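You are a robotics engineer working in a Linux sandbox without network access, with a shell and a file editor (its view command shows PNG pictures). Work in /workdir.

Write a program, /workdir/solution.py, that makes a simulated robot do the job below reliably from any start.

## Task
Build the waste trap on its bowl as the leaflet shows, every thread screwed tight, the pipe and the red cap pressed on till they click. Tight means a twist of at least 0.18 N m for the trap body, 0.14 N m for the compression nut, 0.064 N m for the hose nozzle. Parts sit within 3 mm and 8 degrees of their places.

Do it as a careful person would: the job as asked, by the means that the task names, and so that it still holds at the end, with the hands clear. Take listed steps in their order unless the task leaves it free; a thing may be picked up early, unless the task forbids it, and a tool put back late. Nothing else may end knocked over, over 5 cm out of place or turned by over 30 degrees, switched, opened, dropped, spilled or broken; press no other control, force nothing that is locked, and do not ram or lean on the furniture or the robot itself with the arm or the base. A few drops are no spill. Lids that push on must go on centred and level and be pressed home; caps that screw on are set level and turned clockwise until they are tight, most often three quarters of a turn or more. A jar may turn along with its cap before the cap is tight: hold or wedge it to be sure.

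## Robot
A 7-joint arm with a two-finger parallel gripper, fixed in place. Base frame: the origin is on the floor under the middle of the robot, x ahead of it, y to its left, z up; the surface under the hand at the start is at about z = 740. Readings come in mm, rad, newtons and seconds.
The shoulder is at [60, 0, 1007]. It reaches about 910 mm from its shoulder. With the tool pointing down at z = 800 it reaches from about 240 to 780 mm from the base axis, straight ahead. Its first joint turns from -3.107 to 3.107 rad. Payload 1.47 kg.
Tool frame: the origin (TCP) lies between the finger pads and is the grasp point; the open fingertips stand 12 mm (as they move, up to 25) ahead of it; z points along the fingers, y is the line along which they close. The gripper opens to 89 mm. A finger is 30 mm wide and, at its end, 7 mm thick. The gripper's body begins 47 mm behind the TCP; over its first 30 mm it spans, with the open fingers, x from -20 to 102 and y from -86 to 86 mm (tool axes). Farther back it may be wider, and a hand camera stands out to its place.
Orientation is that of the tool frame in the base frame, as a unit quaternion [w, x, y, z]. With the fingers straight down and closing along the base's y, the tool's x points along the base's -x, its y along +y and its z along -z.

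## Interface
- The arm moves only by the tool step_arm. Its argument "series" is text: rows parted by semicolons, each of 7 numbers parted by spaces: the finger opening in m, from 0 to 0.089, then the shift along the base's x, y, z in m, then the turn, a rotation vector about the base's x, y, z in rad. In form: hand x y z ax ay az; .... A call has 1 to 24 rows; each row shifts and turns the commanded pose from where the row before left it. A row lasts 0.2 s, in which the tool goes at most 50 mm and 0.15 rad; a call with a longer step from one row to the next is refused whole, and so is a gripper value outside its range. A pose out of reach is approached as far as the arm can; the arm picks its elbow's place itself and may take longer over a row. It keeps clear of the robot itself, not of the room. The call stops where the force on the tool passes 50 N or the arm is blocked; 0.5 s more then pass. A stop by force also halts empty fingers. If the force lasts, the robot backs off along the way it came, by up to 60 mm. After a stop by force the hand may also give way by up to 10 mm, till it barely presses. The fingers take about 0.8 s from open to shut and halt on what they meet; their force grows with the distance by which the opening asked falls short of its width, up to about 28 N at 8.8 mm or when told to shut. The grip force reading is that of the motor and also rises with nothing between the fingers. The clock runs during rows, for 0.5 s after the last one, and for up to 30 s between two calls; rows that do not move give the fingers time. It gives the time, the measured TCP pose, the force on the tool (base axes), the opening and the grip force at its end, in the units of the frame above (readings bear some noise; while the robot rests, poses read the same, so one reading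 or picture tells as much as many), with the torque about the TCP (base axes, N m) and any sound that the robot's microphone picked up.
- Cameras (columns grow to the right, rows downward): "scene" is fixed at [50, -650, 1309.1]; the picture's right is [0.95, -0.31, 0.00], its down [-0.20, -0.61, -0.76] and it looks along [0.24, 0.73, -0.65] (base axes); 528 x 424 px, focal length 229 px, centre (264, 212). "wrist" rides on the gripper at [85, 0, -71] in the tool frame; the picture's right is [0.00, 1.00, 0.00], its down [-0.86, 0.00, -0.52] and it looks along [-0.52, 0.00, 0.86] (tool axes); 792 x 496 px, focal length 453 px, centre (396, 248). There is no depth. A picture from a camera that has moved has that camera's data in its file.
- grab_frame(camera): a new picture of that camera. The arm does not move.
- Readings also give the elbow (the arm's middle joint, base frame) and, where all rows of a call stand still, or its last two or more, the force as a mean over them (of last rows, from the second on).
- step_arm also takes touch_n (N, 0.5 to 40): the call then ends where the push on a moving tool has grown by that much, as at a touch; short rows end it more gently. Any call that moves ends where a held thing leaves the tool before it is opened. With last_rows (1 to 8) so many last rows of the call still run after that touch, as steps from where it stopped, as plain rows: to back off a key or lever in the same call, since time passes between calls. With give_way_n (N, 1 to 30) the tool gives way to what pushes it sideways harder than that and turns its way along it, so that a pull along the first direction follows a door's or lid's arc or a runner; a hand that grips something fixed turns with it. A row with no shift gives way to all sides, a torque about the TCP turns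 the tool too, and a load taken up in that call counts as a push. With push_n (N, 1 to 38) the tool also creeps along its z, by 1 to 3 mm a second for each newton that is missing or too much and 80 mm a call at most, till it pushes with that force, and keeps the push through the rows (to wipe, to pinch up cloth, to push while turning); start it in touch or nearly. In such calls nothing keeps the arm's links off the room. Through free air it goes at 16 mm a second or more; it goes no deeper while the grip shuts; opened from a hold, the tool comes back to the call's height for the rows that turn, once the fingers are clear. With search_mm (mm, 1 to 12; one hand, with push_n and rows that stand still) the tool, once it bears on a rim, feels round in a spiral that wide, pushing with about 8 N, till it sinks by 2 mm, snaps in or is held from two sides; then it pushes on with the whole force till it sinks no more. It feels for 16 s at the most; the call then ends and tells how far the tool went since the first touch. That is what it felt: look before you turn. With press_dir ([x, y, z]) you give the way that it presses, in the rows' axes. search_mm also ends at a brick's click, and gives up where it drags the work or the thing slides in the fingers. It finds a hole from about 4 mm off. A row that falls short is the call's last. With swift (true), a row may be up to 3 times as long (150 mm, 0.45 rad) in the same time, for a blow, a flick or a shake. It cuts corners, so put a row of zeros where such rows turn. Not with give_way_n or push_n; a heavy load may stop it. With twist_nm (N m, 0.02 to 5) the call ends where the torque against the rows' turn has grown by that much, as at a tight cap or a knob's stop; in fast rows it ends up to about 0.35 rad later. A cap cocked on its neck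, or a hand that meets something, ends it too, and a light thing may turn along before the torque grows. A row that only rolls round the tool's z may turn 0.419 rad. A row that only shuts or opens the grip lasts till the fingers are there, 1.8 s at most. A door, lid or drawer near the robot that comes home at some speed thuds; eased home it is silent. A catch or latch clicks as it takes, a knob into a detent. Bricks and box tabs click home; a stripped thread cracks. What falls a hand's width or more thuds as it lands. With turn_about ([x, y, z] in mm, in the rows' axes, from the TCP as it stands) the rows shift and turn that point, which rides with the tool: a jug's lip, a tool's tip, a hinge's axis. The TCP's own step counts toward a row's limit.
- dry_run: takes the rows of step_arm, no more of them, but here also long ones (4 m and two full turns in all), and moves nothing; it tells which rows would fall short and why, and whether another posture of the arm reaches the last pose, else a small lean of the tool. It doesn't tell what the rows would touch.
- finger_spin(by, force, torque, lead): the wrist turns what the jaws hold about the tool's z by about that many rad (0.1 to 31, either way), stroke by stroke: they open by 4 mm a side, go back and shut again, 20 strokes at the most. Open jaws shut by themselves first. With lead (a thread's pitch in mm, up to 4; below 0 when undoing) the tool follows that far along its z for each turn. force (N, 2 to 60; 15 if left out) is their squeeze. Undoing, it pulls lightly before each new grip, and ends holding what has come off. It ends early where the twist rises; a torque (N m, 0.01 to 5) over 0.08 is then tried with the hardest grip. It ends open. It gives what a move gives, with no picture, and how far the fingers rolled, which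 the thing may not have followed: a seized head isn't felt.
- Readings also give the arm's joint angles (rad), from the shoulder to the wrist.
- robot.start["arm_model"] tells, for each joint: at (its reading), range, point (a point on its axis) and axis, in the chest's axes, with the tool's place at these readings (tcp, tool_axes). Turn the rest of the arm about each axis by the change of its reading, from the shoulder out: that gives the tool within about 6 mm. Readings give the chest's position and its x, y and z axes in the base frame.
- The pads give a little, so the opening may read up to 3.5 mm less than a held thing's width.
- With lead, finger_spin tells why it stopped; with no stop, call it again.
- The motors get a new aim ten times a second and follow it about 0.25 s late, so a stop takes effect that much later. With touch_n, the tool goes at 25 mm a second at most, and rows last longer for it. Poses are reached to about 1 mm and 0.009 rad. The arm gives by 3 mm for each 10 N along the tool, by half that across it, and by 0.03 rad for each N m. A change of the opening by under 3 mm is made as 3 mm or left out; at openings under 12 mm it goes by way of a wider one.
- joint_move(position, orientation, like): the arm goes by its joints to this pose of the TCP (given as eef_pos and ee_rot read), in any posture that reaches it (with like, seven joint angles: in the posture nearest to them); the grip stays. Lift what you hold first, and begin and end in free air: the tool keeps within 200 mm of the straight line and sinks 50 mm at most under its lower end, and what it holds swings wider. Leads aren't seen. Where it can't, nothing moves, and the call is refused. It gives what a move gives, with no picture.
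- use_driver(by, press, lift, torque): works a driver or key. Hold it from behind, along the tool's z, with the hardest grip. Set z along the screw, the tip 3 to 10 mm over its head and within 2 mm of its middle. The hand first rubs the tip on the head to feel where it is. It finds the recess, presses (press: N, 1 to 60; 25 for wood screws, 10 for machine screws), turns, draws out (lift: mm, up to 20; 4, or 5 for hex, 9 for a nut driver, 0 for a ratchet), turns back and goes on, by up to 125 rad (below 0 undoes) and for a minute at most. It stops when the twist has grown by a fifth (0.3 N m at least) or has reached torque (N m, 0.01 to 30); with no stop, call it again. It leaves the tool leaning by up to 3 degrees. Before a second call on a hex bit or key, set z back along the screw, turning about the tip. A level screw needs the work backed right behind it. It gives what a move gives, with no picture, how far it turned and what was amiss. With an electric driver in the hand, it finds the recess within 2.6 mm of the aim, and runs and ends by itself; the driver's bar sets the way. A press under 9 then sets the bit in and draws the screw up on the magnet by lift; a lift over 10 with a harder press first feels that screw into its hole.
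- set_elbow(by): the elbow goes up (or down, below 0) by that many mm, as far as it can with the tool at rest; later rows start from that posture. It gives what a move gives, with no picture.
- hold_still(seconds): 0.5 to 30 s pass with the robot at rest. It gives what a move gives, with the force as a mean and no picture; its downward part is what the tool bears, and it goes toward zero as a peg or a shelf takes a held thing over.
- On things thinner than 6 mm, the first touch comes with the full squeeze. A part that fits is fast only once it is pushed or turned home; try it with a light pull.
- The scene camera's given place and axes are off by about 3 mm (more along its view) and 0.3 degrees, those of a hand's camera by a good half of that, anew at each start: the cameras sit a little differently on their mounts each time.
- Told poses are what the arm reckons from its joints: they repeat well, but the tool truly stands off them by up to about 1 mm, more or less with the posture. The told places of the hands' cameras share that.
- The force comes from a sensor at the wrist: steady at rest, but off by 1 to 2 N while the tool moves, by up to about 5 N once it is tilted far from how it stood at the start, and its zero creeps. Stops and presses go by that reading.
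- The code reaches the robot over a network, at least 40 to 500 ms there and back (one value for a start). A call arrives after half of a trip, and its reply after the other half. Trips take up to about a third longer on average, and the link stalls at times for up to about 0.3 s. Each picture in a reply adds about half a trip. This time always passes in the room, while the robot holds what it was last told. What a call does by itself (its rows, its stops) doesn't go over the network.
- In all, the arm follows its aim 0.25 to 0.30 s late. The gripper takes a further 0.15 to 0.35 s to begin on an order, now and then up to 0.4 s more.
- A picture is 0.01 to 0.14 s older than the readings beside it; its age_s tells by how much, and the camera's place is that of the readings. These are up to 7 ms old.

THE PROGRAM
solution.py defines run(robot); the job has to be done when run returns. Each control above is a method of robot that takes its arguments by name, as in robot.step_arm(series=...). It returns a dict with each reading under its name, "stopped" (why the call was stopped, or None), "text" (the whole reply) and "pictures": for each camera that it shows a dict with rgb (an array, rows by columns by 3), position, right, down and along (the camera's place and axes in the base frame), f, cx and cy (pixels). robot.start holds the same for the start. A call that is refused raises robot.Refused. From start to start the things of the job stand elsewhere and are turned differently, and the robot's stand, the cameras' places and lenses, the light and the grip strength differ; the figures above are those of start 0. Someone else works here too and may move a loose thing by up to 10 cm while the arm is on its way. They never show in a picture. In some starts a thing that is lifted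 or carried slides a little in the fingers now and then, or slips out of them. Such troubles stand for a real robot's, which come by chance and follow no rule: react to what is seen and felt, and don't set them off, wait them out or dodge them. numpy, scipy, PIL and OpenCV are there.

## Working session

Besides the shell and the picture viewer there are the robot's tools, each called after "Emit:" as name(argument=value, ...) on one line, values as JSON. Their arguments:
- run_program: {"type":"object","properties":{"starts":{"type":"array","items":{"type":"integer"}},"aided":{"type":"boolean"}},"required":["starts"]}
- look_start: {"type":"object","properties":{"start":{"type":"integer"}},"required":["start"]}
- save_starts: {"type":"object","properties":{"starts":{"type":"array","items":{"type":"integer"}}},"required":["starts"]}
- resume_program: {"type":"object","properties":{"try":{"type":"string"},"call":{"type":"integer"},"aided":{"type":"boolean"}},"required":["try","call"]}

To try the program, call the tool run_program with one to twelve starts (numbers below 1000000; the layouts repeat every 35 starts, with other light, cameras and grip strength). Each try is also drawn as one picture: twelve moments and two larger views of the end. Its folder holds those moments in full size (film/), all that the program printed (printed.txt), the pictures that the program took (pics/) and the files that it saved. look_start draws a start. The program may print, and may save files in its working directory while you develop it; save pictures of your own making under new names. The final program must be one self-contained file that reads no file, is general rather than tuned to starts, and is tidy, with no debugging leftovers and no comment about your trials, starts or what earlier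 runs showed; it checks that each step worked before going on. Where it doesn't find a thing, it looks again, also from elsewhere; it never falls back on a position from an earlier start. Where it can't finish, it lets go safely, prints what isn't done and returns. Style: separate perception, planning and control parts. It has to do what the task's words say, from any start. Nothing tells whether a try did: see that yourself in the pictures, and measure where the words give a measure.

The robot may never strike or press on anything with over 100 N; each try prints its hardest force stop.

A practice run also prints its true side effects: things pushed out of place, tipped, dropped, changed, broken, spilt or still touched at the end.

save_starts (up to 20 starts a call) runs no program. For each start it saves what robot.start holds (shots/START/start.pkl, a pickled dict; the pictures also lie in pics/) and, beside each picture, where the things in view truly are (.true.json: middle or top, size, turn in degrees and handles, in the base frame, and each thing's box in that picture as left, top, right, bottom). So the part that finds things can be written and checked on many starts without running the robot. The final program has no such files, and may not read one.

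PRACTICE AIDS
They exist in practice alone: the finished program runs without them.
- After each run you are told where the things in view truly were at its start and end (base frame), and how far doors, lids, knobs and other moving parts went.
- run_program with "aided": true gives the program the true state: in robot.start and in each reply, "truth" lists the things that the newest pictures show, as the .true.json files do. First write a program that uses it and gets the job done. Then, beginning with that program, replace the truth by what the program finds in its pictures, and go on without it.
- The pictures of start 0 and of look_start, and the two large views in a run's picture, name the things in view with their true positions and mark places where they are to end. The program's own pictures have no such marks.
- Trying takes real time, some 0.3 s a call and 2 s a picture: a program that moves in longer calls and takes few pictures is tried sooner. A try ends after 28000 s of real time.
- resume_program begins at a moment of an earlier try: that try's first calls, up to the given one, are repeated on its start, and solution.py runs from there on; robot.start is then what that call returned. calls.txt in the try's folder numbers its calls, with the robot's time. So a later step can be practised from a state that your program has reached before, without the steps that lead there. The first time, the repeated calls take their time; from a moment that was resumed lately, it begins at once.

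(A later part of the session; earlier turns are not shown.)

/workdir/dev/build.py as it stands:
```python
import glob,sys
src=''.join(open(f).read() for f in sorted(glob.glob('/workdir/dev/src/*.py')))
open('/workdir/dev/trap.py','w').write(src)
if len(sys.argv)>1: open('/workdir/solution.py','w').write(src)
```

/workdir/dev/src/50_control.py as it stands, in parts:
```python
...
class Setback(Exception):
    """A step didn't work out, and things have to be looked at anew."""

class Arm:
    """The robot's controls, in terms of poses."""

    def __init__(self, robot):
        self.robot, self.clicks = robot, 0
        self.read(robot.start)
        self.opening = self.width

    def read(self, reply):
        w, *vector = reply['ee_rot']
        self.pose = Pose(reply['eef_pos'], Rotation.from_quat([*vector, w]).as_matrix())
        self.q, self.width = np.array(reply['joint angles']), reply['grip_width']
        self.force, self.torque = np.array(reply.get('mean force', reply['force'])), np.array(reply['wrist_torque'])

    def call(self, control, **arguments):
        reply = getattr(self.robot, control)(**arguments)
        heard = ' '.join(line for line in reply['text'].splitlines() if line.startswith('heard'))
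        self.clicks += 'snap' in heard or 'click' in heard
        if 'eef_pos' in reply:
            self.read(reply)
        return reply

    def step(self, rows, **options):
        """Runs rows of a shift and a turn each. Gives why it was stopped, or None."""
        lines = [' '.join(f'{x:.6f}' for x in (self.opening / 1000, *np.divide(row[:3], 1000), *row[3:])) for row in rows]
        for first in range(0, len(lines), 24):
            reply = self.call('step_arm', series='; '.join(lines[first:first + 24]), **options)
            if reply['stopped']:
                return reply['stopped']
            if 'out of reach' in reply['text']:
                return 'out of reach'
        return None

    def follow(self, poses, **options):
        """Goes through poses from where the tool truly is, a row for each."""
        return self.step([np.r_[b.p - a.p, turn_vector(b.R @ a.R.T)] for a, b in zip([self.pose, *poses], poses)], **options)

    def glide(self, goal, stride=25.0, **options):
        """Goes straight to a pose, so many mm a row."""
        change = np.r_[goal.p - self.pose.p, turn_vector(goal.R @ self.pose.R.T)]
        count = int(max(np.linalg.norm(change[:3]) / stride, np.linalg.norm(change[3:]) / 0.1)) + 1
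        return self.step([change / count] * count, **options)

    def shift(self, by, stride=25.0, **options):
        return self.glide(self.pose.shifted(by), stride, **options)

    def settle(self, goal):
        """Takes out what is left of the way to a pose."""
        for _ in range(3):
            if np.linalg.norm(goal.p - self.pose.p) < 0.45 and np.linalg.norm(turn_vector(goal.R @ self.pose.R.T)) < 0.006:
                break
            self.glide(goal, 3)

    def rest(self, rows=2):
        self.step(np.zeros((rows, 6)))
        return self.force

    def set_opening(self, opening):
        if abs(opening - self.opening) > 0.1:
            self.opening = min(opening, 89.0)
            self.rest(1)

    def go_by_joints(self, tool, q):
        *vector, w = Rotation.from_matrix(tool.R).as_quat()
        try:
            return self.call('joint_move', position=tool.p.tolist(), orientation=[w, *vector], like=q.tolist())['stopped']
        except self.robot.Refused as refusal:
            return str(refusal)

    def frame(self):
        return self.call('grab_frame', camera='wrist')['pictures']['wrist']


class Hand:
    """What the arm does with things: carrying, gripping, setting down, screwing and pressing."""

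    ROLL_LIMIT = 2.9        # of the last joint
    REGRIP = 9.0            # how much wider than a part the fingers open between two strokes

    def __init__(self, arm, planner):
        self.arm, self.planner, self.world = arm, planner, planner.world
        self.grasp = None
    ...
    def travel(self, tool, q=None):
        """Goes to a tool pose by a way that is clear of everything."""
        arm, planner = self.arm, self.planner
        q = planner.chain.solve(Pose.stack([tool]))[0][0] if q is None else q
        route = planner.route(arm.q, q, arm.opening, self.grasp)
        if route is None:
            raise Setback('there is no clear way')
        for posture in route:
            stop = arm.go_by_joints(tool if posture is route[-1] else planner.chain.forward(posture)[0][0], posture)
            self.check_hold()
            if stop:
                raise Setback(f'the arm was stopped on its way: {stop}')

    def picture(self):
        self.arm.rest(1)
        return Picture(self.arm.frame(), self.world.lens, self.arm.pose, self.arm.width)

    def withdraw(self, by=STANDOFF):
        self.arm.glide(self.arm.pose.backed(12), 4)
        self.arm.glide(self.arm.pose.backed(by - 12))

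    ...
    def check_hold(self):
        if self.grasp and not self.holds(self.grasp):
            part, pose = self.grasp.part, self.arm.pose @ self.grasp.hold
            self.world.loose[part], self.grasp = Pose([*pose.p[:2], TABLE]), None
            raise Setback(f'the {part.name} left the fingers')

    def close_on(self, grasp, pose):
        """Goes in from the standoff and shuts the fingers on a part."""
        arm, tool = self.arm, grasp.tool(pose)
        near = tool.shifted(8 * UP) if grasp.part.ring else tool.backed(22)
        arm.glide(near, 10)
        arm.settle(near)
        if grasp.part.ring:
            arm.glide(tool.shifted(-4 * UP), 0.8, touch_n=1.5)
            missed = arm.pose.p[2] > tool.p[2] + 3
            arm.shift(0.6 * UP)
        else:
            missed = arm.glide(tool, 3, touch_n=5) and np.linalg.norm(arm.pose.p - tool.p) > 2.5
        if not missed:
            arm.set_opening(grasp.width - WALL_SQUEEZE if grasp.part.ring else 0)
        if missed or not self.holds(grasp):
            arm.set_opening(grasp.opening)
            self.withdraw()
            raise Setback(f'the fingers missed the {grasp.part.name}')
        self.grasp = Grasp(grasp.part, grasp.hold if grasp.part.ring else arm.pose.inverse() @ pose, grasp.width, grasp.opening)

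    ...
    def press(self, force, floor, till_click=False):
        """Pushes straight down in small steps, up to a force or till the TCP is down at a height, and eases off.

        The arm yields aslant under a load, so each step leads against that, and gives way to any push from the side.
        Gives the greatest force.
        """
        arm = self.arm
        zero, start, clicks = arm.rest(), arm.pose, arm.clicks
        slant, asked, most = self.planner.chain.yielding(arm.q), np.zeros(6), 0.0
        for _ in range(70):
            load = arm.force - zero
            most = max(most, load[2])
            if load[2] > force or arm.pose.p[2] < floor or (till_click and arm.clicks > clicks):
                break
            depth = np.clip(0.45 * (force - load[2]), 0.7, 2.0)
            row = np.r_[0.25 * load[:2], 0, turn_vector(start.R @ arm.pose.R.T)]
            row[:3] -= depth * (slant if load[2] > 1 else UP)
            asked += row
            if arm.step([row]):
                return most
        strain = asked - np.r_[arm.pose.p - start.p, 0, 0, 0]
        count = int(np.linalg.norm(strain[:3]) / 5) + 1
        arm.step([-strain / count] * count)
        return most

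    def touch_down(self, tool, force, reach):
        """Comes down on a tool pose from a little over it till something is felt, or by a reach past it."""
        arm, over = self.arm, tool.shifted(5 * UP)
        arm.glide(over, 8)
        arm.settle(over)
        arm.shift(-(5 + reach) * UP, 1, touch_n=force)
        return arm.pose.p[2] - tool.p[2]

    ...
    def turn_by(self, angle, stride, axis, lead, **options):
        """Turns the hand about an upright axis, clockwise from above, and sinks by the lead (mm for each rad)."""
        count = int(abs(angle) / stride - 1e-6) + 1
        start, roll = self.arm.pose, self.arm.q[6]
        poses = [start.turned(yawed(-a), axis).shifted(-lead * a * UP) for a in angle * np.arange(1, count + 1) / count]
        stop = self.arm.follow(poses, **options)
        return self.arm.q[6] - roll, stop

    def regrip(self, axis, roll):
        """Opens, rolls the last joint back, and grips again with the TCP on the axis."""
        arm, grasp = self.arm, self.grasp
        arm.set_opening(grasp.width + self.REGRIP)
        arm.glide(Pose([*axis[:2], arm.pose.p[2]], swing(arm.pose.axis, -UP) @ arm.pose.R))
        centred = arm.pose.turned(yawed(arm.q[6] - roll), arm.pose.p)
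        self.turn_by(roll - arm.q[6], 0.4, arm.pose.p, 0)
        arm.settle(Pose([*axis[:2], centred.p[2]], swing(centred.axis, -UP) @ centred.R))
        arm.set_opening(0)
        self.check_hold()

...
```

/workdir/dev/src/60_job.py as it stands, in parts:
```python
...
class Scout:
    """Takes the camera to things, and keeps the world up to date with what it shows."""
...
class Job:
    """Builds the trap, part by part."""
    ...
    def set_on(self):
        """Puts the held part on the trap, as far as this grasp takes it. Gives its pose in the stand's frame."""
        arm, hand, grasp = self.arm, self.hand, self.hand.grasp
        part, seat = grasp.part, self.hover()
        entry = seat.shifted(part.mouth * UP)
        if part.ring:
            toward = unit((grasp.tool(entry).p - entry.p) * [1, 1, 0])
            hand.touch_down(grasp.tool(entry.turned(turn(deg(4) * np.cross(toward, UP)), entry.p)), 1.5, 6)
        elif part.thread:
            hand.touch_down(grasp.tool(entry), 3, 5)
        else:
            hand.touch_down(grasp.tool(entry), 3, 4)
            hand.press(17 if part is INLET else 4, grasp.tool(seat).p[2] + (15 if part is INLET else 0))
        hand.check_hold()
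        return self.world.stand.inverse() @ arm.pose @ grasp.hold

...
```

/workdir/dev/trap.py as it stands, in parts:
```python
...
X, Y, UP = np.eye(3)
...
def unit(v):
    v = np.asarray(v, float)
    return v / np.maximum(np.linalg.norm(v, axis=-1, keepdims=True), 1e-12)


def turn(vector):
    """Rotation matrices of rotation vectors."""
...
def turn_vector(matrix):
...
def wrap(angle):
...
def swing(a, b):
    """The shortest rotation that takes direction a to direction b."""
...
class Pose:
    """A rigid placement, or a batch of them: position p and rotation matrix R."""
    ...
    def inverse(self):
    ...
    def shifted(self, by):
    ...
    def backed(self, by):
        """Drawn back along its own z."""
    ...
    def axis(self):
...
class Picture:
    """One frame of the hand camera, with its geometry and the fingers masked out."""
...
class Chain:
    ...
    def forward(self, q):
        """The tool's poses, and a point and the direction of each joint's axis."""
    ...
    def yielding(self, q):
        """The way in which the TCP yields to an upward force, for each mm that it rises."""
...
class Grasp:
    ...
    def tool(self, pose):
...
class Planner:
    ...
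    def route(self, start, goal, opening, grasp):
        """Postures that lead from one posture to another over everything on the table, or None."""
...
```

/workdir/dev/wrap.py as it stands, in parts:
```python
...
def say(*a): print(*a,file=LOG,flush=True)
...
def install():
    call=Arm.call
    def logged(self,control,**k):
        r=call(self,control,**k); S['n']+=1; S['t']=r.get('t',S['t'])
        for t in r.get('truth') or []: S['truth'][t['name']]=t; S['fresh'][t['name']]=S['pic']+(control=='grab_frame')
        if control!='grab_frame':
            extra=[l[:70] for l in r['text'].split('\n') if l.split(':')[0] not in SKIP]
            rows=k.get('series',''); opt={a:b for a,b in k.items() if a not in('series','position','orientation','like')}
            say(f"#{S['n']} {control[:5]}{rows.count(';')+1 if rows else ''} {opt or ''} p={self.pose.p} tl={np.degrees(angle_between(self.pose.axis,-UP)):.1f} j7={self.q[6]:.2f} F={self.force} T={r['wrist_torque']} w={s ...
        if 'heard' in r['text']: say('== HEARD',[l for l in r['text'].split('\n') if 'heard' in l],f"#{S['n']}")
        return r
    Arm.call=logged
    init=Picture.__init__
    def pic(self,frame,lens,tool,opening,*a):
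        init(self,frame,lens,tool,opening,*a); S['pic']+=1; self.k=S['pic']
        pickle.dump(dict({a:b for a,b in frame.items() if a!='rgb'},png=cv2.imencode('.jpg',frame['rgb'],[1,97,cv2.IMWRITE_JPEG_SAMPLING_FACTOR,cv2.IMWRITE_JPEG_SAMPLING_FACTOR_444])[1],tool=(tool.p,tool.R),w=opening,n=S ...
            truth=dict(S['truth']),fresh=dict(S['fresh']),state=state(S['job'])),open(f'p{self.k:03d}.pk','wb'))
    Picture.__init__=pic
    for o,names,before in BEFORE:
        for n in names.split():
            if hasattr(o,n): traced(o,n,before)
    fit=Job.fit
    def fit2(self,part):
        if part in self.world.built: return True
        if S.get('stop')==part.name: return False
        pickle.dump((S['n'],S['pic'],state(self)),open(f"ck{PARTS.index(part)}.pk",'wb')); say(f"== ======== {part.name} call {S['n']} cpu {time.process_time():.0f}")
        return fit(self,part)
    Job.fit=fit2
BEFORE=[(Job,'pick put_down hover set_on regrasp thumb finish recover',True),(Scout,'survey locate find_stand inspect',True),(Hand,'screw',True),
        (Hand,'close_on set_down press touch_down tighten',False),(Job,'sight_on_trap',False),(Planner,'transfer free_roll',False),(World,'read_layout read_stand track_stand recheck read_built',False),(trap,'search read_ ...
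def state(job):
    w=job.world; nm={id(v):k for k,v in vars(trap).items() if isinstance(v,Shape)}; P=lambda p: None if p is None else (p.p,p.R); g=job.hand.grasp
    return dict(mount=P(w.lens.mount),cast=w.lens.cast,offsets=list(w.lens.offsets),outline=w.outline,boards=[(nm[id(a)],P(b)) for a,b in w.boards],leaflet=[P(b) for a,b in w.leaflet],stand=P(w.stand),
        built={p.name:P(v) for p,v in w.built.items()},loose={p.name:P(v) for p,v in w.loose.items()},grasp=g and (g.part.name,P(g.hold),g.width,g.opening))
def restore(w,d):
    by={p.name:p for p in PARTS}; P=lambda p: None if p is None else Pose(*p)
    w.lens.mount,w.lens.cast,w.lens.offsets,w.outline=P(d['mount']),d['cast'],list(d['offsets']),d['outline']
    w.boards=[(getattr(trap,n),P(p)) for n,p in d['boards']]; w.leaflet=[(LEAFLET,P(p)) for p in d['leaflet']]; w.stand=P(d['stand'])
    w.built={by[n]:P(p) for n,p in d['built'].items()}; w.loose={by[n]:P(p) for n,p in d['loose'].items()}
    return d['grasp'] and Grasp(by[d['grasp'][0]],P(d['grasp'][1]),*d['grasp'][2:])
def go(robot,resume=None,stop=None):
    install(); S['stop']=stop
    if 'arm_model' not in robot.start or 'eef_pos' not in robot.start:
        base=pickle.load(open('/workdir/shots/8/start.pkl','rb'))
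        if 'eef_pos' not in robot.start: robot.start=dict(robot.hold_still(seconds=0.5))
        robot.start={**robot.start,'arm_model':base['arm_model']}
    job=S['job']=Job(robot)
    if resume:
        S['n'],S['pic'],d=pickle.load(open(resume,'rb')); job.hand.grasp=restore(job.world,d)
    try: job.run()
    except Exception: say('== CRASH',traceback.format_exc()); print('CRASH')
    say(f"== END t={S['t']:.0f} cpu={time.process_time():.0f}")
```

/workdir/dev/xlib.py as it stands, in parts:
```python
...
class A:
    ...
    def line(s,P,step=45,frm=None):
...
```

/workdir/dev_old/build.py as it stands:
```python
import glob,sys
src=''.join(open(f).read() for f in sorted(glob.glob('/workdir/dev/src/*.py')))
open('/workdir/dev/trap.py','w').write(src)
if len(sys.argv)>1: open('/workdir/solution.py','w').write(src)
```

Emit:
run_program(starts=[8])

```text
start 8: the program ran to its end; ended at 264 s after 273 calls; force stops 0; side effects: none; picture: runs/027_start8/film.png
truly, at the start (base frame, mm): trap bowl stand middle [358.0, 354.0, 770.0], turned 7.0 degrees; sealing ring middle [162.0, 489.0, 768.0], turned -41.0 degrees; compression washer middle [87.0, 555.0, 769.0], turned -41.0 degrees; flat washer middle [520.0, 72.0, 768.0], turned -49.0 degrees; trap body middle [298.0, 614.0, 787.0], turned 60.0 degrees; compression nut middle [121.0, 666.0, 761.0], turned -167.0 degrees; inlet pipe middle [587.0, 200.0, 797.0], turned -49.0 degrees; hose nozzle middle [609.0, 84.0, 769.0], turned -46.0 degrees; blanking cap middle [553.0, 325.0, 758.0], turned -112.0 degrees; trap leaflet middle [567.0, 585.0, 873.0], turned -49.0 degrees; inlet parts board middle [533.0, 164.0, 759.0], turned -49.0 degrees
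truly, at the end (base frame, mm): trap bowl stand middle [358.0, 354.0, 770.0], turned 7.0 degrees; sealing ring middle [162.0, 489.0, 768.0], turned -41.0 degrees; compression washer middle [87.0, 555.0, 769.0], turned -41.0 degrees; flat washer middle [520.0, 72.0, 768.0], turned -49.0 degrees; trap body middle [298.0, 614.0, 787.0], turned 60.0 degrees; compression nut middle [121.0, 666.0, 761.0], turned -167.0 degrees; inlet pipe middle [587.0, 200.0, 797.0], turned -49.0 degrees; hose nozzle middle [609.0, 84.0, 769.0], turned -46.0 degrees; blanking cap middle [553.0, 325.0, 758.0], turned -112.0 degrees; inlet parts board middle [533.0, 164.0, 759.0], turned -49.0 degrees; trap leaflet middle [567.0, 585.0, 873.0], turned -49.0 degrees
```

```bash
cd /workdir; cat runs/027_start8/log.txt
```

```text
jm [-0.1 -0.5 -0.2]
0.3 1 rms by wait [0.52, 0.53, 0.53, 0.53] first [[0.0, -0.3, -0.3], [-0.1, -0.1, -0.6], [-0.3, -0.3, -0.4]] last [[-0.1, -0.3, -0.4], [-0.1, -0.1, -0.6], [-0.3, -0.3, -0.4]]
1 1 rms by wait [0.64, 0.64, 0.63, 0.63] first [[-0.6, 0.1, 0.1], [0.3, 0.6, -0.1], [0.5, -0.0, 0.2]] last [[-0.5, 0.1, 0.1], [0.3, 0.6, -0.1], [0.5, -0.0, 0.2]]
2 1 rms by wait [0.59, 0.58, 0.59, 0.59] first [[-0.0, 0.2, 0.4], [0.1, 0.4, 0.3], [-0.3, 0.5, 0.6]] last [[-0.1, 0.1, 0.3], [0.2, 0.3, 0.3], [0.0, 0.3, 0.7]]
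4 1 rms by wait [0.55, 0.49, 0.48, 0.46] first [[0.2, -0.3, 0.7], [0.1, -0.3, 0.5], [-0.3, 0.1, 0.1]] last [[0.0, -0.1, 0.4], [0.3, -0.3, 0.4], [-0.2, -0.2, 0.2]]
10 1 rms by wait [0.53, 0.54, 0.53, 0.53] first [[-0.2, 0.1, 0.5], [0.2, -0.3, -0.3], [0.2, -0.3, -0.1]] last [[-0.3, 0.2, 0.6], [0.3, -0.3, -0.3], [0.3, -0.1, 0.1]]
10 5 rms by wait [1.0, 0.9, 0.91, 0.91] first [[0.4, 0.2, -0.0], [-0.4, 0.4, -0.1], [0.1, -0.1, 0.9]] last [[0.3, 0.0, 0.1], [-0.2, 0.3, 0.0], [0.3, -0.3, 0.8]]
10 12 rms by wait [2.06, 2.03, 2.03, 2.03] first [[-0.6, -1.0, 0.9], [-0.8, -0.6, 1.5], [-1.7, -0.3, 1.3]] last [[-0.7, -0.9, 1.0], [-0.8, -0.5, 1.4], [-1.6, -0.4, 1.4]]
40 3 rms by wait [2.44, 2.44, 2.43, 2.43] first [[-0.9, -1.3, 2.0], [-1.6, -1.3, 1.1], [-1.6, -1.6, 1.2]] last [[-1.4, -1.2, 1.8], [-1.6, -1.6, 1.2], [-1.7, -1.7, 1.7]]
creep [-1.1 -0.6  1.3]
creep [-1.2 -0.6  1.3]
creep [-1.4 -0.6  1.3]
creep [-1.5 -0.6  1.3]
creep [-1.7 -0.6  1.3]
creep [-1.1 -1.5  1.3]
creep [-1.4 -1.4  1.2]
creep [-1.5 -1.4  1.2]
creep [-1.7 -1.4  1.2]
creep [-1.8 -1.4  1.2]
creep [-2.  -1.4  1.2]
creep [-2.1 -1.4  1.2]
creep [-2.3 -1.4  1.2]
creep [-2.4 -1.4  1.2]
creep [-1.9 -0.6  1.1]
creep [-2.  -0.6  1.2]
```

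```bash
cd /workdir; python3 - <<'E'
s=open('dev/src/50_control.py').read()
a=s.index('class Arm:'); b=s.index('class Hand:')
s=s[:a]+'''class Arm:
    """The robot's controls, in terms of poses. It keeps both the pose last asked for (aim) and the one measured."""

    def __init__(self, robot):
        self.robot, self.clicks = robot, 0
        self.read(robot.start)
        self.aim, self.opening = self.pose, self.width

    def read(self, reply):
        w, *vector = reply['ee_rot']
        self.pose = Pose(reply['eef_pos'], Rotation.from_quat([*vector, w]).as_matrix())
        self.q, self.width = np.array(reply['joint angles']), reply['grip_width']
        self.force, self.torque = np.array(reply.get('mean force', reply['force'])), np.array(reply['wrist_torque'])

    def call(self, control, **arguments):
        reply = getattr(self.robot, control)(**arguments)
        heard = ' '.join(line for line in reply['text'].splitlines() if line.startswith('heard'))
        self.clicks += 'snap' in heard or 'click' in heard
        if 'eef_pos' in reply:
            self.read(reply)
        return reply

    def follow(self, poses, **options):
        """Goes through poses, a row for each. Gives why it was stopped, or None."""
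        for first in range(0, len(poses), 24):
            rows, start = [], self.aim
            for pose in poses[first:first + 24]:
                shift, twist = np.round(pose.p - self.aim.p, 1), np.round(turn_vector(pose.R @ self.aim.R.T), 3)
                rows.append(' '.join(f'{x:.4f}' for x in (self.opening / 1000, *shift / 1000, *twist)))
                self.aim = Pose(self.aim.p + shift, turn(twist) @ self.aim.R)
            reply = self.call('step_arm', series='; '.join(rows), **options)
            stop = reply['stopped'] or ('out of reach' if 'out of reach' in reply['text'] else None)
            if stop:
                way, on_line = unit(self.aim.p - start.p), "on the row's line" in reply['text']
                self.aim = Pose(start.p + way * (way @ (self.pose.p - start.p)), self.aim.R) if on_line else self.pose
                return stop
        return None

    def glide(self, goal, stride=25.0, **options):
        """Goes straight to a pose, so many mm a row."""
        shift, twist = goal.p - self.aim.p, turn_vector(goal.R @ self.aim.R.T)
        count = int(max(np.linalg.norm(shift) / stride, np.linalg.norm(twist) / 0.1)) + 1
        shares = np.arange(1, count + 1) / count
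        return self.follow([Pose(self.aim.p + share * shift, turn(share * twist) @ self.aim.R) for share in shares], **options)

    def shift(self, by, stride=25.0, **options):
        return self.glide(self.aim.shifted(by), stride, **options)

    def rest(self, rows=2):
        self.follow([self.aim] * rows)
        return self.force

    def set_opening(self, opening):
        if abs(opening - self.opening) > 0.1:
            self.opening = min(opening, 89.0)
            self.rest(1)

    def go_by_joints(self, tool, q):
        *vector, w = Rotation.from_matrix(tool.R).as_quat()
        try:
            stop = self.call('joint_move', position=tool.p.tolist(), orientation=[w, *vector], like=q.tolist())['stopped']
        except self.robot.Refused as refusal:
            return str(refusal)
        self.aim = self.pose if stop else tool
        return stop

    def frame(self):
        return self.call('grab_frame', camera='wrist')['pictures']['wrist']


'''+s[b:]
s=s.replace("        arm.settle(near)\n","").replace("        arm.settle(over)\n","")
s=s.replace("self.arm.glide(self.arm.pose.backed(12), 4)\n        self.arm.glide(self.arm.pose.backed(by - 12))","self.arm.glide(self.arm.aim.backed(12), 4)\n        self.arm.glide(self.arm.aim.backed(by - 12))")
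a=s.index("        zero, start, clicks = arm.rest()"); b=s.index("    def touch_down(")
s=s[:a]+'''        zero, start, clicks = arm.rest(), arm.aim, arm.clicks
        slant, most = self.planner.chain.yielding(arm.q), 0.0
        for _ in range(70):
            load = arm.force - zero
            most = max(most, load[2])
            if load[2] > force or arm.pose.p[2] < floor or (till_click and arm.clicks > clicks):
                break
            step = 0.25 * load * [1, 1, 0] - np.clip(0.45 * (force - load[2]), 0.7, 2.0) * (slant if load[2] > 1 else UP)
            righted = turn(0.5 * turn_vector(start.R @ arm.pose.R.T) * (load[2] > 5))
            if arm.follow([Pose(arm.aim.p + step, righted @ arm.aim.R)]):
                break
        if most > 5:
            arm.glide(Pose(arm.pose.p, start.R), 5)
        return most

'''+s[b:]
s=s.replace("start, roll = self.arm.pose, self.arm.q[6]","start, roll = self.arm.aim, self.arm.q[6]")
a=s.index("        arm.glide(Pose([*axis[:2], arm.pose.p[2]]"); b=s.index("        arm.set_opening(0)\n        self.check_hold()")
s=s[:a]+'''        arm.glide(Pose([*axis[:2], arm.pose.p[2]], swing(arm.aim.axis, -UP) @ arm.aim.R))
        self.turn_by(roll - arm.q[6], 0.4, arm.aim.p, 0)
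'''+s[b:]
s=s.replace('''            stop = arm.go_by_joints(tool if posture is route[-1] else planner.chain.forward(posture)[0][0], posture)
            self.check_hold()
            if stop:
                raise Setback(f'the arm was stopped on its way: {stop}')
''','''            stop = arm.go_by_joints(tool if posture is route[-1] else planner.chain.forward(posture)[0][0], posture)
            self.check_hold()
            if stop:
                raise Setback(f'the arm was stopped on its way ({stop})')
''')
s=s.replace('''        self.arm.rest(1)
        return Picture(''','''        self.arm.rest(1)
        return Picture(''')
open('dev/src/50_control.py','w').write(s)
s=open('dev/src/60_job.py').read()
s=s.replace('''        hand.check_hold()
        return self.world.stand.inverse()''','''        if not part.ring:
            hand.check_hold()
        return self.world.stand.inverse()''')
open('dev/src/60_job.py','w').write(s)
s=open('dev/wrap.py').read()
s=s.replace("    Job.fit=fit2\n","""    Job.fit=fit2
    rec=Job.recover
    def rec2(self,*a):
        S['setbacks']=S.get('setbacks',0)+1
        if S['setbacks']>S['most']: raise Abort
        return rec(self,*a)
    Job.recover=rec2
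    sv=Scout.survey
    def sv2(self):
        if self.surveys>=S['surveys']: raise Abort
        return sv(self)
    Scout.survey=sv2
class Abort(Exception): pass
""")
s=s.replace("def go(robot,resume=None,stop=None):\n    install(); S['stop']=stop","def go(robot,resume=None,stop=None,most=1,surveys=2):\n    install(); S.update(stop=stop,most=most,surveys=surveys)")
s=s.replace("    except Exception: say('== CRASH'","    except Abort: say('== ABORT'); print('ABORT')\n    except Exception: say('== CRASH'")
open('dev/wrap.py','w').write(s)
E
python3 dev/build.py; cat > solution.py <<'E'
import sys; sys.path.insert(0,'/workdir/dev')
import wrap
def run(robot): wrap.go(robot,most=0)
E
```

```text
(no output)
```

Emit:
run_program(starts=[8,14,12], aided=true)

```text
start 8: the program ran to its end; ended at 97 s after 55 calls; force stops 0; side effects: none; picture: runs/028_start8/film.png
truly, at the start (base frame, mm): trap bowl stand middle [358.0, 354.0, 770.0], turned 7.0 degrees; sealing ring middle [162.0, 489.0, 768.0], turned -41.0 degrees; compression washer middle [87.0, 555.0, 769.0], turned -41.0 degrees; flat washer middle [520.0, 72.0, 768.0], turned -49.0 degrees; trap body middle [298.0, 614.0, 787.0], turned 60.0 degrees; compression nut middle [121.0, 666.0, 761.0], turned -167.0 degrees; inlet pipe middle [587.0, 200.0, 797.0], turned -49.0 degrees; hose nozzle middle [609.0, 84.0, 769.0], turned -46.0 degrees; blanking cap middle [553.0, 325.0, 758.0], turned -112.0 degrees; trap leaflet middle [567.0, 585.0, 873.0], turned -49.0 degrees; inlet parts board middle [533.0, 164.0, 759.0], turned -49.0 degrees
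truly, at the end (base frame, mm): trap bowl stand middle [358.0, 354.0, 770.0], turned 7.0 degrees; sealing ring middle [161.0, 487.0, 768.0], turned -38.0 degrees; compression washer middle [87.0, 555.0, 769.0], turned -41.0 degrees; trap body middle [298.0, 614.0, 787.0], turned 60.0 degrees; compression nut middle [121.0, 666.0, 761.0], turned -167.0 degrees; inlet pipe middle [587.0, 200.0, 797.0], turned -49.0 degrees; hose nozzle middle [609.0, 84.0, 769.0], turned -46.0 degrees; trap parts board middle [171.0, 575.0, 754.0], turned -41.0 degrees; trap leaflet middle [567.0, 585.0, 873.0], turned -49.0 degrees
sealing ring: the sealing ring left the fingers
ABORT

start 14: the program ran to its end; ended at 714 s after 497 calls; force stops 0; side effects: none; picture: runs/028_start14/film.png
truly, at the start (base frame, mm): trap bowl stand middle [301.0, 327.0, 770.0], turned -49.0 degrees; sealing ring middle [97.0, 448.0, 768.0], turned -47.0 degrees; compression washer middle [29.0, 522.0, 769.0], turned -47.0 degrees; flat washer middle [484.0, 37.0, 768.0], turned -50.0 degrees; trap body middle [260.0, 550.0, 787.0], turned -63.0 degrees; compression nut middle [98.0, 666.0, 761.0], turned 159.0 degrees; inlet pipe middle [554.0, 163.0, 797.0], turned -50.0 degrees; hose nozzle middle [484.0, 140.0, 769.0], turned -63.0 degrees; blanking cap middle [489.0, 242.0, 758.0], turned -71.0 degrees; trap parts board middle [115.0, 533.0, 754.0], turned -47.0 degrees; trap leaflet middle [470.0, 602.0, 873.0], turned -48.0 degrees; inlet parts board middle [499.0, 128.0, 759.0], turned -50.0 degrees
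truly, at the end (base frame, mm): trap bowl stand middle [300.0, 327.0, 770.0], turned -49.0 degrees; flat washer middle [484.0, 37.0, 768.0], turned -50.0 degrees; trap body middle [311.0, 334.0, 825.0], turned -53.0 degrees; compression nut middle [300.0, 327.0, 858.0], turned 121.0 degrees; inlet pipe middle [285.0, 346.0, 875.0], turned -50.0 degrees; hose nozzle middle [258.0, 377.0, 908.0], turned 40.0 degrees; blanking cap middle [258.0, 377.0, 921.0], turned -107.0 degrees; inlet parts board middle [498.0, 128.0, 759.0], turned -50.0 degrees
flat washer: the fingers missed the flat washer
ABORT

start 12: the program ran to its end; ended at 827 s after 510 calls; force stops 0; side effects: none; picture: runs/028_start12/film.png
truly, at the start (base frame, mm): trap bowl stand middle [254.0, 420.0, 770.0], turned 170.0 degrees; sealing ring middle [36.0, 578.0, 768.0], turned -59.0 degrees; compression washer middle [-14.0, 664.0, 769.0], turned -59.0 degrees; flat washer middle [544.0, 102.0, 768.0], turned -41.0 degrees; trap body middle [218.0, 630.0, 787.0], turned 39.0 degrees; compression nut middle [114.0, 630.0, 761.0], turned 102.0 degrees; inlet pipe middle [594.0, 237.0, 797.0], turned -41.0 degrees; hose nozzle middle [527.0, 184.0, 769.0], turned 75.0 degrees; blanking cap middle [497.0, 309.0, 758.0], turned -144.0 degrees; trap parts board middle [71.0, 657.0, 754.0], turned -59.0 degrees
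truly, at the end (base frame, mm): trap bowl stand middle [254.0, 420.0, 770.0], turned 170.0 degrees; flat washer middle [544.0, 102.0, 768.0], turned -41.0 degrees; trap body middle [251.0, 407.0, 825.0], turned 166.0 degrees; compression nut middle [254.0, 420.0, 858.0], turned 69.0 degrees; inlet pipe middle [278.0, 415.0, 875.0], turned 169.0 degrees; hose nozzle middle [318.0, 407.0, 908.0], turned 55.0 degrees; blanking cap middle [318.0, 407.0, 921.0], turned -87.0 degrees; inlet parts board middle [545.0, 194.0, 759.0], turned -41.0 degrees
flat washer: the fingers missed the flat washer
ABORT
```

```bash
cd /workdir; for s in 8 14 12; do echo "--- $s"; grep "^==" runs/028_start$s/log.txt | sed -n '/hover/,$p' | cut -c4-200 | tail -32; done
```

```text
--- 8
--- 14
  close_on(G(w24/38 <[-4.5 -0.  26.5] t180.0 y118.3>) <[488.7 242.6 752.4] t0.0 y-13.9>) -> None 
  read_hold(red cap <[-4.6 -0.2 26.5] t180.0 y118.2> <[487.9 247.1 819.1] t180.0 y104.3> pic60) -> <[-3.8 -0.2 25.7] t179.7 y118.2> true@0:[488.0, 242.0, 799.0] t0 y-71.0 z[792.0, 805.0]
set_on() #437 t=642
  hover() #437 t=642
    read_hold(red cap <[-3.8 -0.2 25.7] t179.7 y118.2> <[260.4 381.  973.5] t179.7 y68.2> pic61) -> <[-4.5 -0.1 26. ] t179.9 y118.2> true@0:[258.0, 376.0, 953.0] t0 y-107.0 z[946.0, 960.0]
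    track_stand([pic61] [[ <[258.5 376.8 947.5] t0.4 y-50.0>]]) -> True <[300.8 327.3 740.5] t0.0 y-50.1>true@0:[300.0, 327.0, 770.0] t0 y-49.0 z[740.0, 801.0]
  hover -> <[258.5 377.9 916.5] t0.0 y-50.0> 
  touch_down(<[260.2 381.9 951.6] t179.9 y68.2> 3 4) -> -4.15 
  press(4 943) -> 5.05 
set_on -> <[-65.4  -0.2 176.6] t0.1 y0.1> 
finish(red cap <[-65.4  -0.2 176.6] t0.1 y0.1>) #452 t=659
  thumb(red cap <[-66.   -0.1 176. ] t0.0 y0.1> 13 46) #455 t=663
      track_stand([pic62] [[ <[258.5 377.9 916.5] t0.0 y-50.0>]]) -> True <[301.  327.3 740.8] t0.0 y-50.2>true@0:[300.0, 327.0, 770.0] t0 y-49.0 z[740.0, 801.0]
    sight_on_trap(red cap <[258.5 377.9 916.5] t0.0 y-50.0>) -> <[259.  377.3 917. ] t0.1 y-50.1> true@0:[258.0, 377.0, 923.0] t0 y-107.0 z[916.0, 929.0]
    touch_down(<[259.  377.3 953.9] t180.0 y60.0> 2 14) -> -0.54 
HEARD ['heard: snap'] #467
    press(46 909 True) -> 11.7 
  inspect(red cap <[-66.   -0.1 176. ] t0.0 y0.1>) #470 t=679
    track_stand([pic63 pic64] [[ <[258.7 378.  916.8] t0.0 y-50.1>]]) -> True <[300.9 326.7 739.9] t0.0 y-49.9>true@0:[300.0, 327.0, 770.0] t0 y-49.0 z[740.0, 801.0]
    read_built(red cap <[-66.   -0.1 176. ] t0.0 y0.1> [pic63 pic64]) -> <[-66.2   0.2 175.4] t0.4 y0.0> true@0:[258.0, 377.0, 921.0] t0 y-107.0 z[915.0, 928.0]
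  inspect -> <[-66.2   0.2 175.4] t0.4 y0.0> 
======== flat washer call 477 cpu 68
locate(flat washer) #477 t=686
  search(flat washer [pic65 pic66]) -> S(<[484.   36.5 766.2] t0.0 y0.4> o0.92 s0.79 m1.49) mid[484.   36.5 768.2] true@0:[483.0, 37.0, 768.0] t0 y-50.0 z[766.0, 770.0]
locate -> <[484.   36.5 766.2] t0.0 y0.4> 
transfer(flat washer <[484.   36.5 766.2] t0.0 y0.4>) -> T(G(w12/18 <[  0.  -16.2  27.7] t180.0 y-0.0>) rest None) 
pick(G(w12/18 <[  0.  -16.2  27.7] t180.0 y-0.0>)) #486 t=697
  recheck(flat washer pic67) -> <[483.9  36.8 766.5] t0.0 y0.4> mid[483.9  36.8 768.5] true@0:[483.0, 37.0, 768.0] t0 y-50.0 z[766.0, 770.0]
  close_on SETBACK the fingers missed the flat washer
pick SETBACK the fingers missed the flat washer
ABORT
END t=713 cpu=69
--- 12
  close_on(G(w24/38 <[ 6.  -0.  26.5] t180.0 y29.2>) <[496.2 308.6 752.6] t0.0 y-23.9>) -> None 
  read_hold(red cap <[ 6.4  0.3 27. ] t179.6 y29.1> <[490.1 308.4 819.7] t179.7 y5.2> pic61) -> <[ 8.   0.3 26.3] t178.6 y29.1> true@0:[497.0, 309.0, 799.0] t0 y-144.0 z[792.0, 805.0]
set_on() #448 t=741
  hover() #448 t=741
    read_hold(red cap <[ 8.   0.3 26.3] t178.6 y29.1> <[314.4 400.4 974.6] t178.9 y62.9> pic62) -> <[ 6.1  0.2 28.2] t179.6 y29.2> true@0:[317.0, 406.0, 953.0] t1 y-86.0 z[947.0, 960.0]
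    track_stand([pic62] [[ <[317.  405.3 946.3] t0.7 y33.7>]]) -> True <[253.8 419.6 740.5] t0.0 y170.1>true@0:[254.0, 420.0, 770.0] t0 y170.0 z[740.0, 801.0]
  hover -> <[318.5 406.8 916.5] t0.0 y33.8> 
  touch_down(<[315.7 401.6 953.7] t179.6 y63.1> 3 4) -> -2.99 
  press(4 945) -> 0 
set_on -> <[-65.7   2.  175.4] t0.2 y-136.4> 
finish(red cap <[-65.7   2.  175.4] t0.2 y-136.4>) #459 t=756
  thumb(red cap <[-66.    1.4 176. ] t0.0 y-1.3> 13 46) #462 t=760
      track_stand([pic63] [[ <[318.5 406.8 916.5] t0.0 y168.8>]]) -> True <[253.8 419.8 740.6] t0.0 y170.1>true@0:[254.0, 420.0, 770.0] t0 y170.0 z[740.0, 801.0]
    sight_on_trap(red cap <[318.5 406.8 916.5] t0.0 y168.8>) -> <[318.6 406.7 916.5] t0.1 y168.8> true@0:[319.0, 407.0, 923.0] t0 y-87.0 z[916.0, 929.0]
    touch_down(<[318.6 406.7 953.9] t180.0 y60.0> 2 14) -> -0.679 
HEARD ['heard: snap'] #480
    press(46 909 True) -> 27.1 
  inspect(red cap <[-66.    1.4 176. ] t0.0 y-1.3>) #483 t=786
    track_stand([pic64 pic65] [[ <[318.5 407.  916.6] t0.0 y168.8>]]) -> True <[253.4 419.7 740.3] t0.0 y169.8>true@0:[254.0, 420.0, 770.0] t0 y170.0 z[740.0, 801.0]
    read_built(red cap <[-66.    1.4 176. ] t0.0 y-1.3> [pic64 pic65]) -> <[-66.4   1.7 175.2] t1.5 y-1.3> true@0:[318.0, 407.0, 921.0] t0 y-87.0 z[915.0, 928.0]
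  inspect -> <[-66.4   1.7 175.2] t1.5 y-1.3> 
======== flat washer call 490 cpu 70
locate(flat washer) #490 t=794
  search(flat washer [pic66 pic67]) -> S(<[542.9 101.5 766.4] t0.0 y-4.7> o0.89 s0.66 m1.32) mid[542.9 101.5 768.4] true@0:[544.0, 102.0, 768.0] t0 y-41.0 z[766.0, 770.0]
locate -> <[542.9 101.5 766.4] t0.0 y-4.7> 
transfer(flat washer <[542.9 101.5 766.4] t0.0 y-4.7>) -> T(G(w12/18 <[ -0.  -16.2  27.7] t180.0 y15.0>) rest None) 
pick(G(w12/18 <[ -0.  -16.2  27.7] t180.0 y15.0>)) #499 t=807
  recheck(flat washer pic68) -> <[543.4 101.6 766.1] t0.0 y-4.7> mid[543.4 101.6 768.1] true@0:[544.0, 102.0, 768.0] t0 y-41.0 z[766.0, 770.0]
  close_on SETBACK the fingers missed the flat washer
pick SETBACK the fingers missed the flat washer
ABORT
END t=826 cpu=72
```

```bash
cd /workdir; grep "^==" runs/028_start14/log.txt | grep -v "search\|locate\|transfer\| pick(\|set_on\|hover\|finish\|track_stand\|inspect" | cut -c4-215 | sed 's/(\(sealing\|trap\|compression\|inlet\|hose\|red\)[^)]*)//' | head -75
```

```text
======== sealing ring call 0 cpu 0
  survey() #1 t=1
    read_layout([pic1 pic2 pic3 pic4 ..] 88.7) -> True  cpu4
  recheck -> <[ 97.  449.8 766.7] t0.0 y-2.6> mid[ 97.2 449.8 768.7] true@0:[97.0, 448.0, 768.0] t0 y-47.0 z[766.0, 770.0]
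  close_on(G(w10/15 <[-0.  21.2 34.8] t158.0 y58.1>) <[ 97.  449.8 766.7] t0.0 y-2.6>) -> None 
  read_hold -> <[ 0.2 22.1 34.1] t158.5 y58.1> true@0:[97.0, 449.0, 807.0] t0 y-47.0 z[805.0, 809.0]
    read_hold -> <[ 0.1 21.8 34.2] t158.8 y58.1> true@0:[300.0, 326.0, 824.0] t2 y-78.0 z[821.0, 827.0]
  touch_down(<[286.4 354.2 826.8] t162.8 y26.2> 1.5 6) -> -3.12 
  thumb #67 t=112
    sight_on_trap -> <[300.3 327.4 787.5] t0.4 y-48.7> true@0:[300.0, 327.0, 788.0] t0 y-77.0 z[786.0, 790.0]
    touch_down(<[300.3 327.4 822.4] t180.0 y60.0> 2 14) -> -1.24 
    press(4 767 False) -> 4.08 
    read_built -> <[-0.4 -0.7 46. ] t1.2 y-0.0> true@0:[299.0, 326.0, 788.0] t0 y-77.0 z[786.0, 790.0]
======== trap body call 92 cpu 38
  recheck -> <[248.7 544.6 753. ] t0.0 y27.3> mid[260.3 550.6 788. ] true@0:[260.0, 550.0, 787.0] t0 y-63.0 z[752.0, 822.0]
  close_on(G(w50/64 <[ 0.  -0.  78.9] t180.0 y43.6>) <[248.7 544.6 753. ] t0.0 y27.3>) -> None 
  read_hold -> <[ 0.1  0.1 79. ] t179.8 y43.8> true@0:[260.0, 550.0, 827.0] t0 y-63.0 z[792.0, 862.0]
    read_hold -> <[ 0.1 -0.  79.1] t179.9 y43.8> true@0:[311.0, 335.0, 858.0] t0 y-49.0 z[822.0, 893.0]
  touch_down(<[300.9 326.7 879.9] t179.9 y84.9> 3 5) -> -1.21 
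  press(3 875) -> 3.4 
  screw() #123 t=183
    free_roll(<[300.8 326.8 878.7] t179.6 y84.8> [ 0.9 -0.1 -0.   2.4  0.   0.8 -0.6] G(w50/64 <[ 0.1 -0.  79.1] t179.9 y43.8>) 2.9) -> [-2.9 2.9] 
    tighten([300.6 327.4 799.6] 0.3) -> 0.44 
  screw -> 0.44 
    read_built -> <[ 0.   0.1 50.4] t0.1 y88.7> true@0:[311.0, 335.0, 825.0] t0 y-50.0 z[790.0, 860.0]
======== compression washer call 155 cpu 45
  recheck -> <[ 29.  522.8 767.3] t0.0 y-4.4> mid[ 29.  522.8 770.8] true@0:[29.0, 522.0, 769.0] t0 y-47.0 z[766.0, 773.0]
  close_on(G(w9/15 <[ 0.  17.5 27.6] t180.0 y105.0>) <[ 29.  522.8 767.3] t0.0 y-4.4>) -> None 
  read_hold -> <[ 0.7 17.5 27. ] t178.9 y105.0> true@0:[29.0, 522.0, 809.0] t0 y-47.0 z[806.0, 813.0]
    read_hold -> <[ 0.8 18.  27.1] t179.2 y105.0> true@0:[300.0, 325.0, 883.0] t1 y-91.0 z[879.0, 887.0]
  touch_down(<[286.9 335.6 888.3] t176.8 y56.2> 1.5 6) -> -0.619 
  thumb #187 t=291
    sight_on_trap -> <[301.1 327.5 858.7] t0.2 y-48.8> true@0:[300.0, 327.0, 860.0] t0 y-91.0 z[857.0, 864.0]
    touch_down(<[301.1 327.5 898. ] t180.0 y60.0> 2 14) -> -9.7 
    press(4 843 False) -> 5.19 
    read_built -> <[ -0.2  -0.3 117.4] t1.2 y-0.0> true@0:[300.0, 327.0, 860.0] t0 y-91.0 z[857.0, 864.0]
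======== compression nut call 207 cpu 49
  recheck -> <[ 98.5 666.6 754. ] t0.4 y10.9> mid[ 98.7 666.7 763. ] true@0:[98.0, 666.0, 761.0] t0 y159.0 z[752.0, 770.0]
  close_on(G(w57/71 <[ 0.  0. 24.] t180.0 y75.8>) <[ 98.5 666.6 754. ] t0.4 y10.9>) -> None 
  read_hold -> <[-0.7  0.1 25.8] t179.4 y74.9> true@0:[98.0, 665.0, 801.0] t0 y159.0 z[792.0, 810.0]
    read_hold -> <[-0.6  0.2 25.8] t179.7 y74.8> true@0:[300.0, 326.0, 890.0] t1 y128.0 z[880.0, 899.0]
  touch_down(<[301.3 327.5 886. ] t179.7 y56.0> 3 5) -> -1.47 
  press(3 880) -> 3.34 
  screw() #239 t=356
    free_roll(<[301.7 327.8 884.5] t179.7 y56.1> [ 0.9 -0.1  0.   2.4  0.   0.8 -0.1] G(w57/71 <[-0.6  0.2 25.8] t179.7 y74.8>) 2.9) -> [-2.9 2.9] 
    tighten([301.5 327.3 858.7] 0.23) -> 0.04 
    tighten([301.5 327.3 858.7] 0.23) -> 0.275 
  screw -> 0.275 
    read_built -> <[ -0.1  -0.1 109.3] t1.3 y-0.0> true@0:[301.0, 327.0, 858.0] t0 y121.0 z[849.0, 867.0]
======== inlet pipe call 286 cpu 53
  recheck -> <[571.8 142.6 754. ] t2.8 y130.1> mid[554.4 163.2 797.7] true@0:[554.0, 163.0, 797.0] t3 y-50.0 z[749.0, 844.0]
  close_on(G(w55/69 <[ 0.  -0.  96.1] t180.0 y-114.7>) <[571.8 142.6 754. ] t2.8 y130.1>) -> None 
  read_hold -> <[ 0.1 -0.5 96.3] t179.7 y-114.6> true@0:[552.0, 164.0, 836.0] t3 y-50.0 z[789.0, 884.0]
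    read_hold -> <[-0.2 -0.8 96.2] t179.7 y-114.6> true@0:[284.0, 345.0, 933.0] t0 y-50.0 z[888.0, 979.0]
  touch_down(<[301.5 326.8 963.5] t179.7 y16.4> 3 4) -> -3.65 
  press(17 942) -> 0.3 
  thumb #325 t=481
    sight_on_trap -> <[300.6 327.6 844.1] t0.3 y129.0> true@0:[285.0, 347.0, 876.0] t2 y-51.0 z[829.0, 923.0]
    touch_down(<[300.6 327.6 957.6] t180.0 y60.0> 2 14) -> -12.1 
HEARD ['heard: snap'] #338
    press(46 913 True) -> 16 
    read_built -> <[-0.6 -0.4 90.4] t0.3 y-179.9> true@0:[285.0, 346.0, 875.0] t0 y-50.0 z[830.0, 920.0]
======== hose nozzle call 348 cpu 60
  recheck -> <[484.6 140.9 752.9] t0.0 y-10.1> mid[484.6 140.9 769.9] true@0:[484.0, 141.0, 769.0] t0 y-63.0 z[752.0, 786.0]
  close_on(G(w29/43 <[ 0.  0. 27.] t180.0 y28.4>) <[484.6 140.9 752.9] t0.0 y-10.1>) -> None 
  read_hold -> <[ 0.6  0.2 27. ] t179.8 y28.3> true@0:[484.0, 140.0, 809.0] t0 y-63.0 z[792.0, 826.0]
    read_hold -> <[ 0.4  0.  26.9] t179.7 y28.3> true@0:[259.0, 376.0, 940.0] t0 y32.0 z[923.0, 957.0]
  touch_down(<[258.6 377.5 929.5] t179.7 y113.3> 3 5) -> -2.94 
  press(3 923) -> 3.12 
  screw() #378 t=552
    free_roll(<[258.3 377.8 926.5] t179.9 y113.4> [ 1.  -0.1  0.   2.3  0.   1.  -0.9] G(w29/43 <[ 0.4  0.  26.9] t179.7 y28.3>) 2.9) -> [-2.9 2.9] 
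    tighten([258.1 378.1 899.6] 0.12) -> 0.13 
  screw -> 0.13 
    read_built -> <[-66.    0.5 151. ] t0.3 y0.0> true@0:[258.0, 377.0, 908.0] t0 y40.0 z[891.0, 925.0]
======== red cap call 417 cpu 64
```

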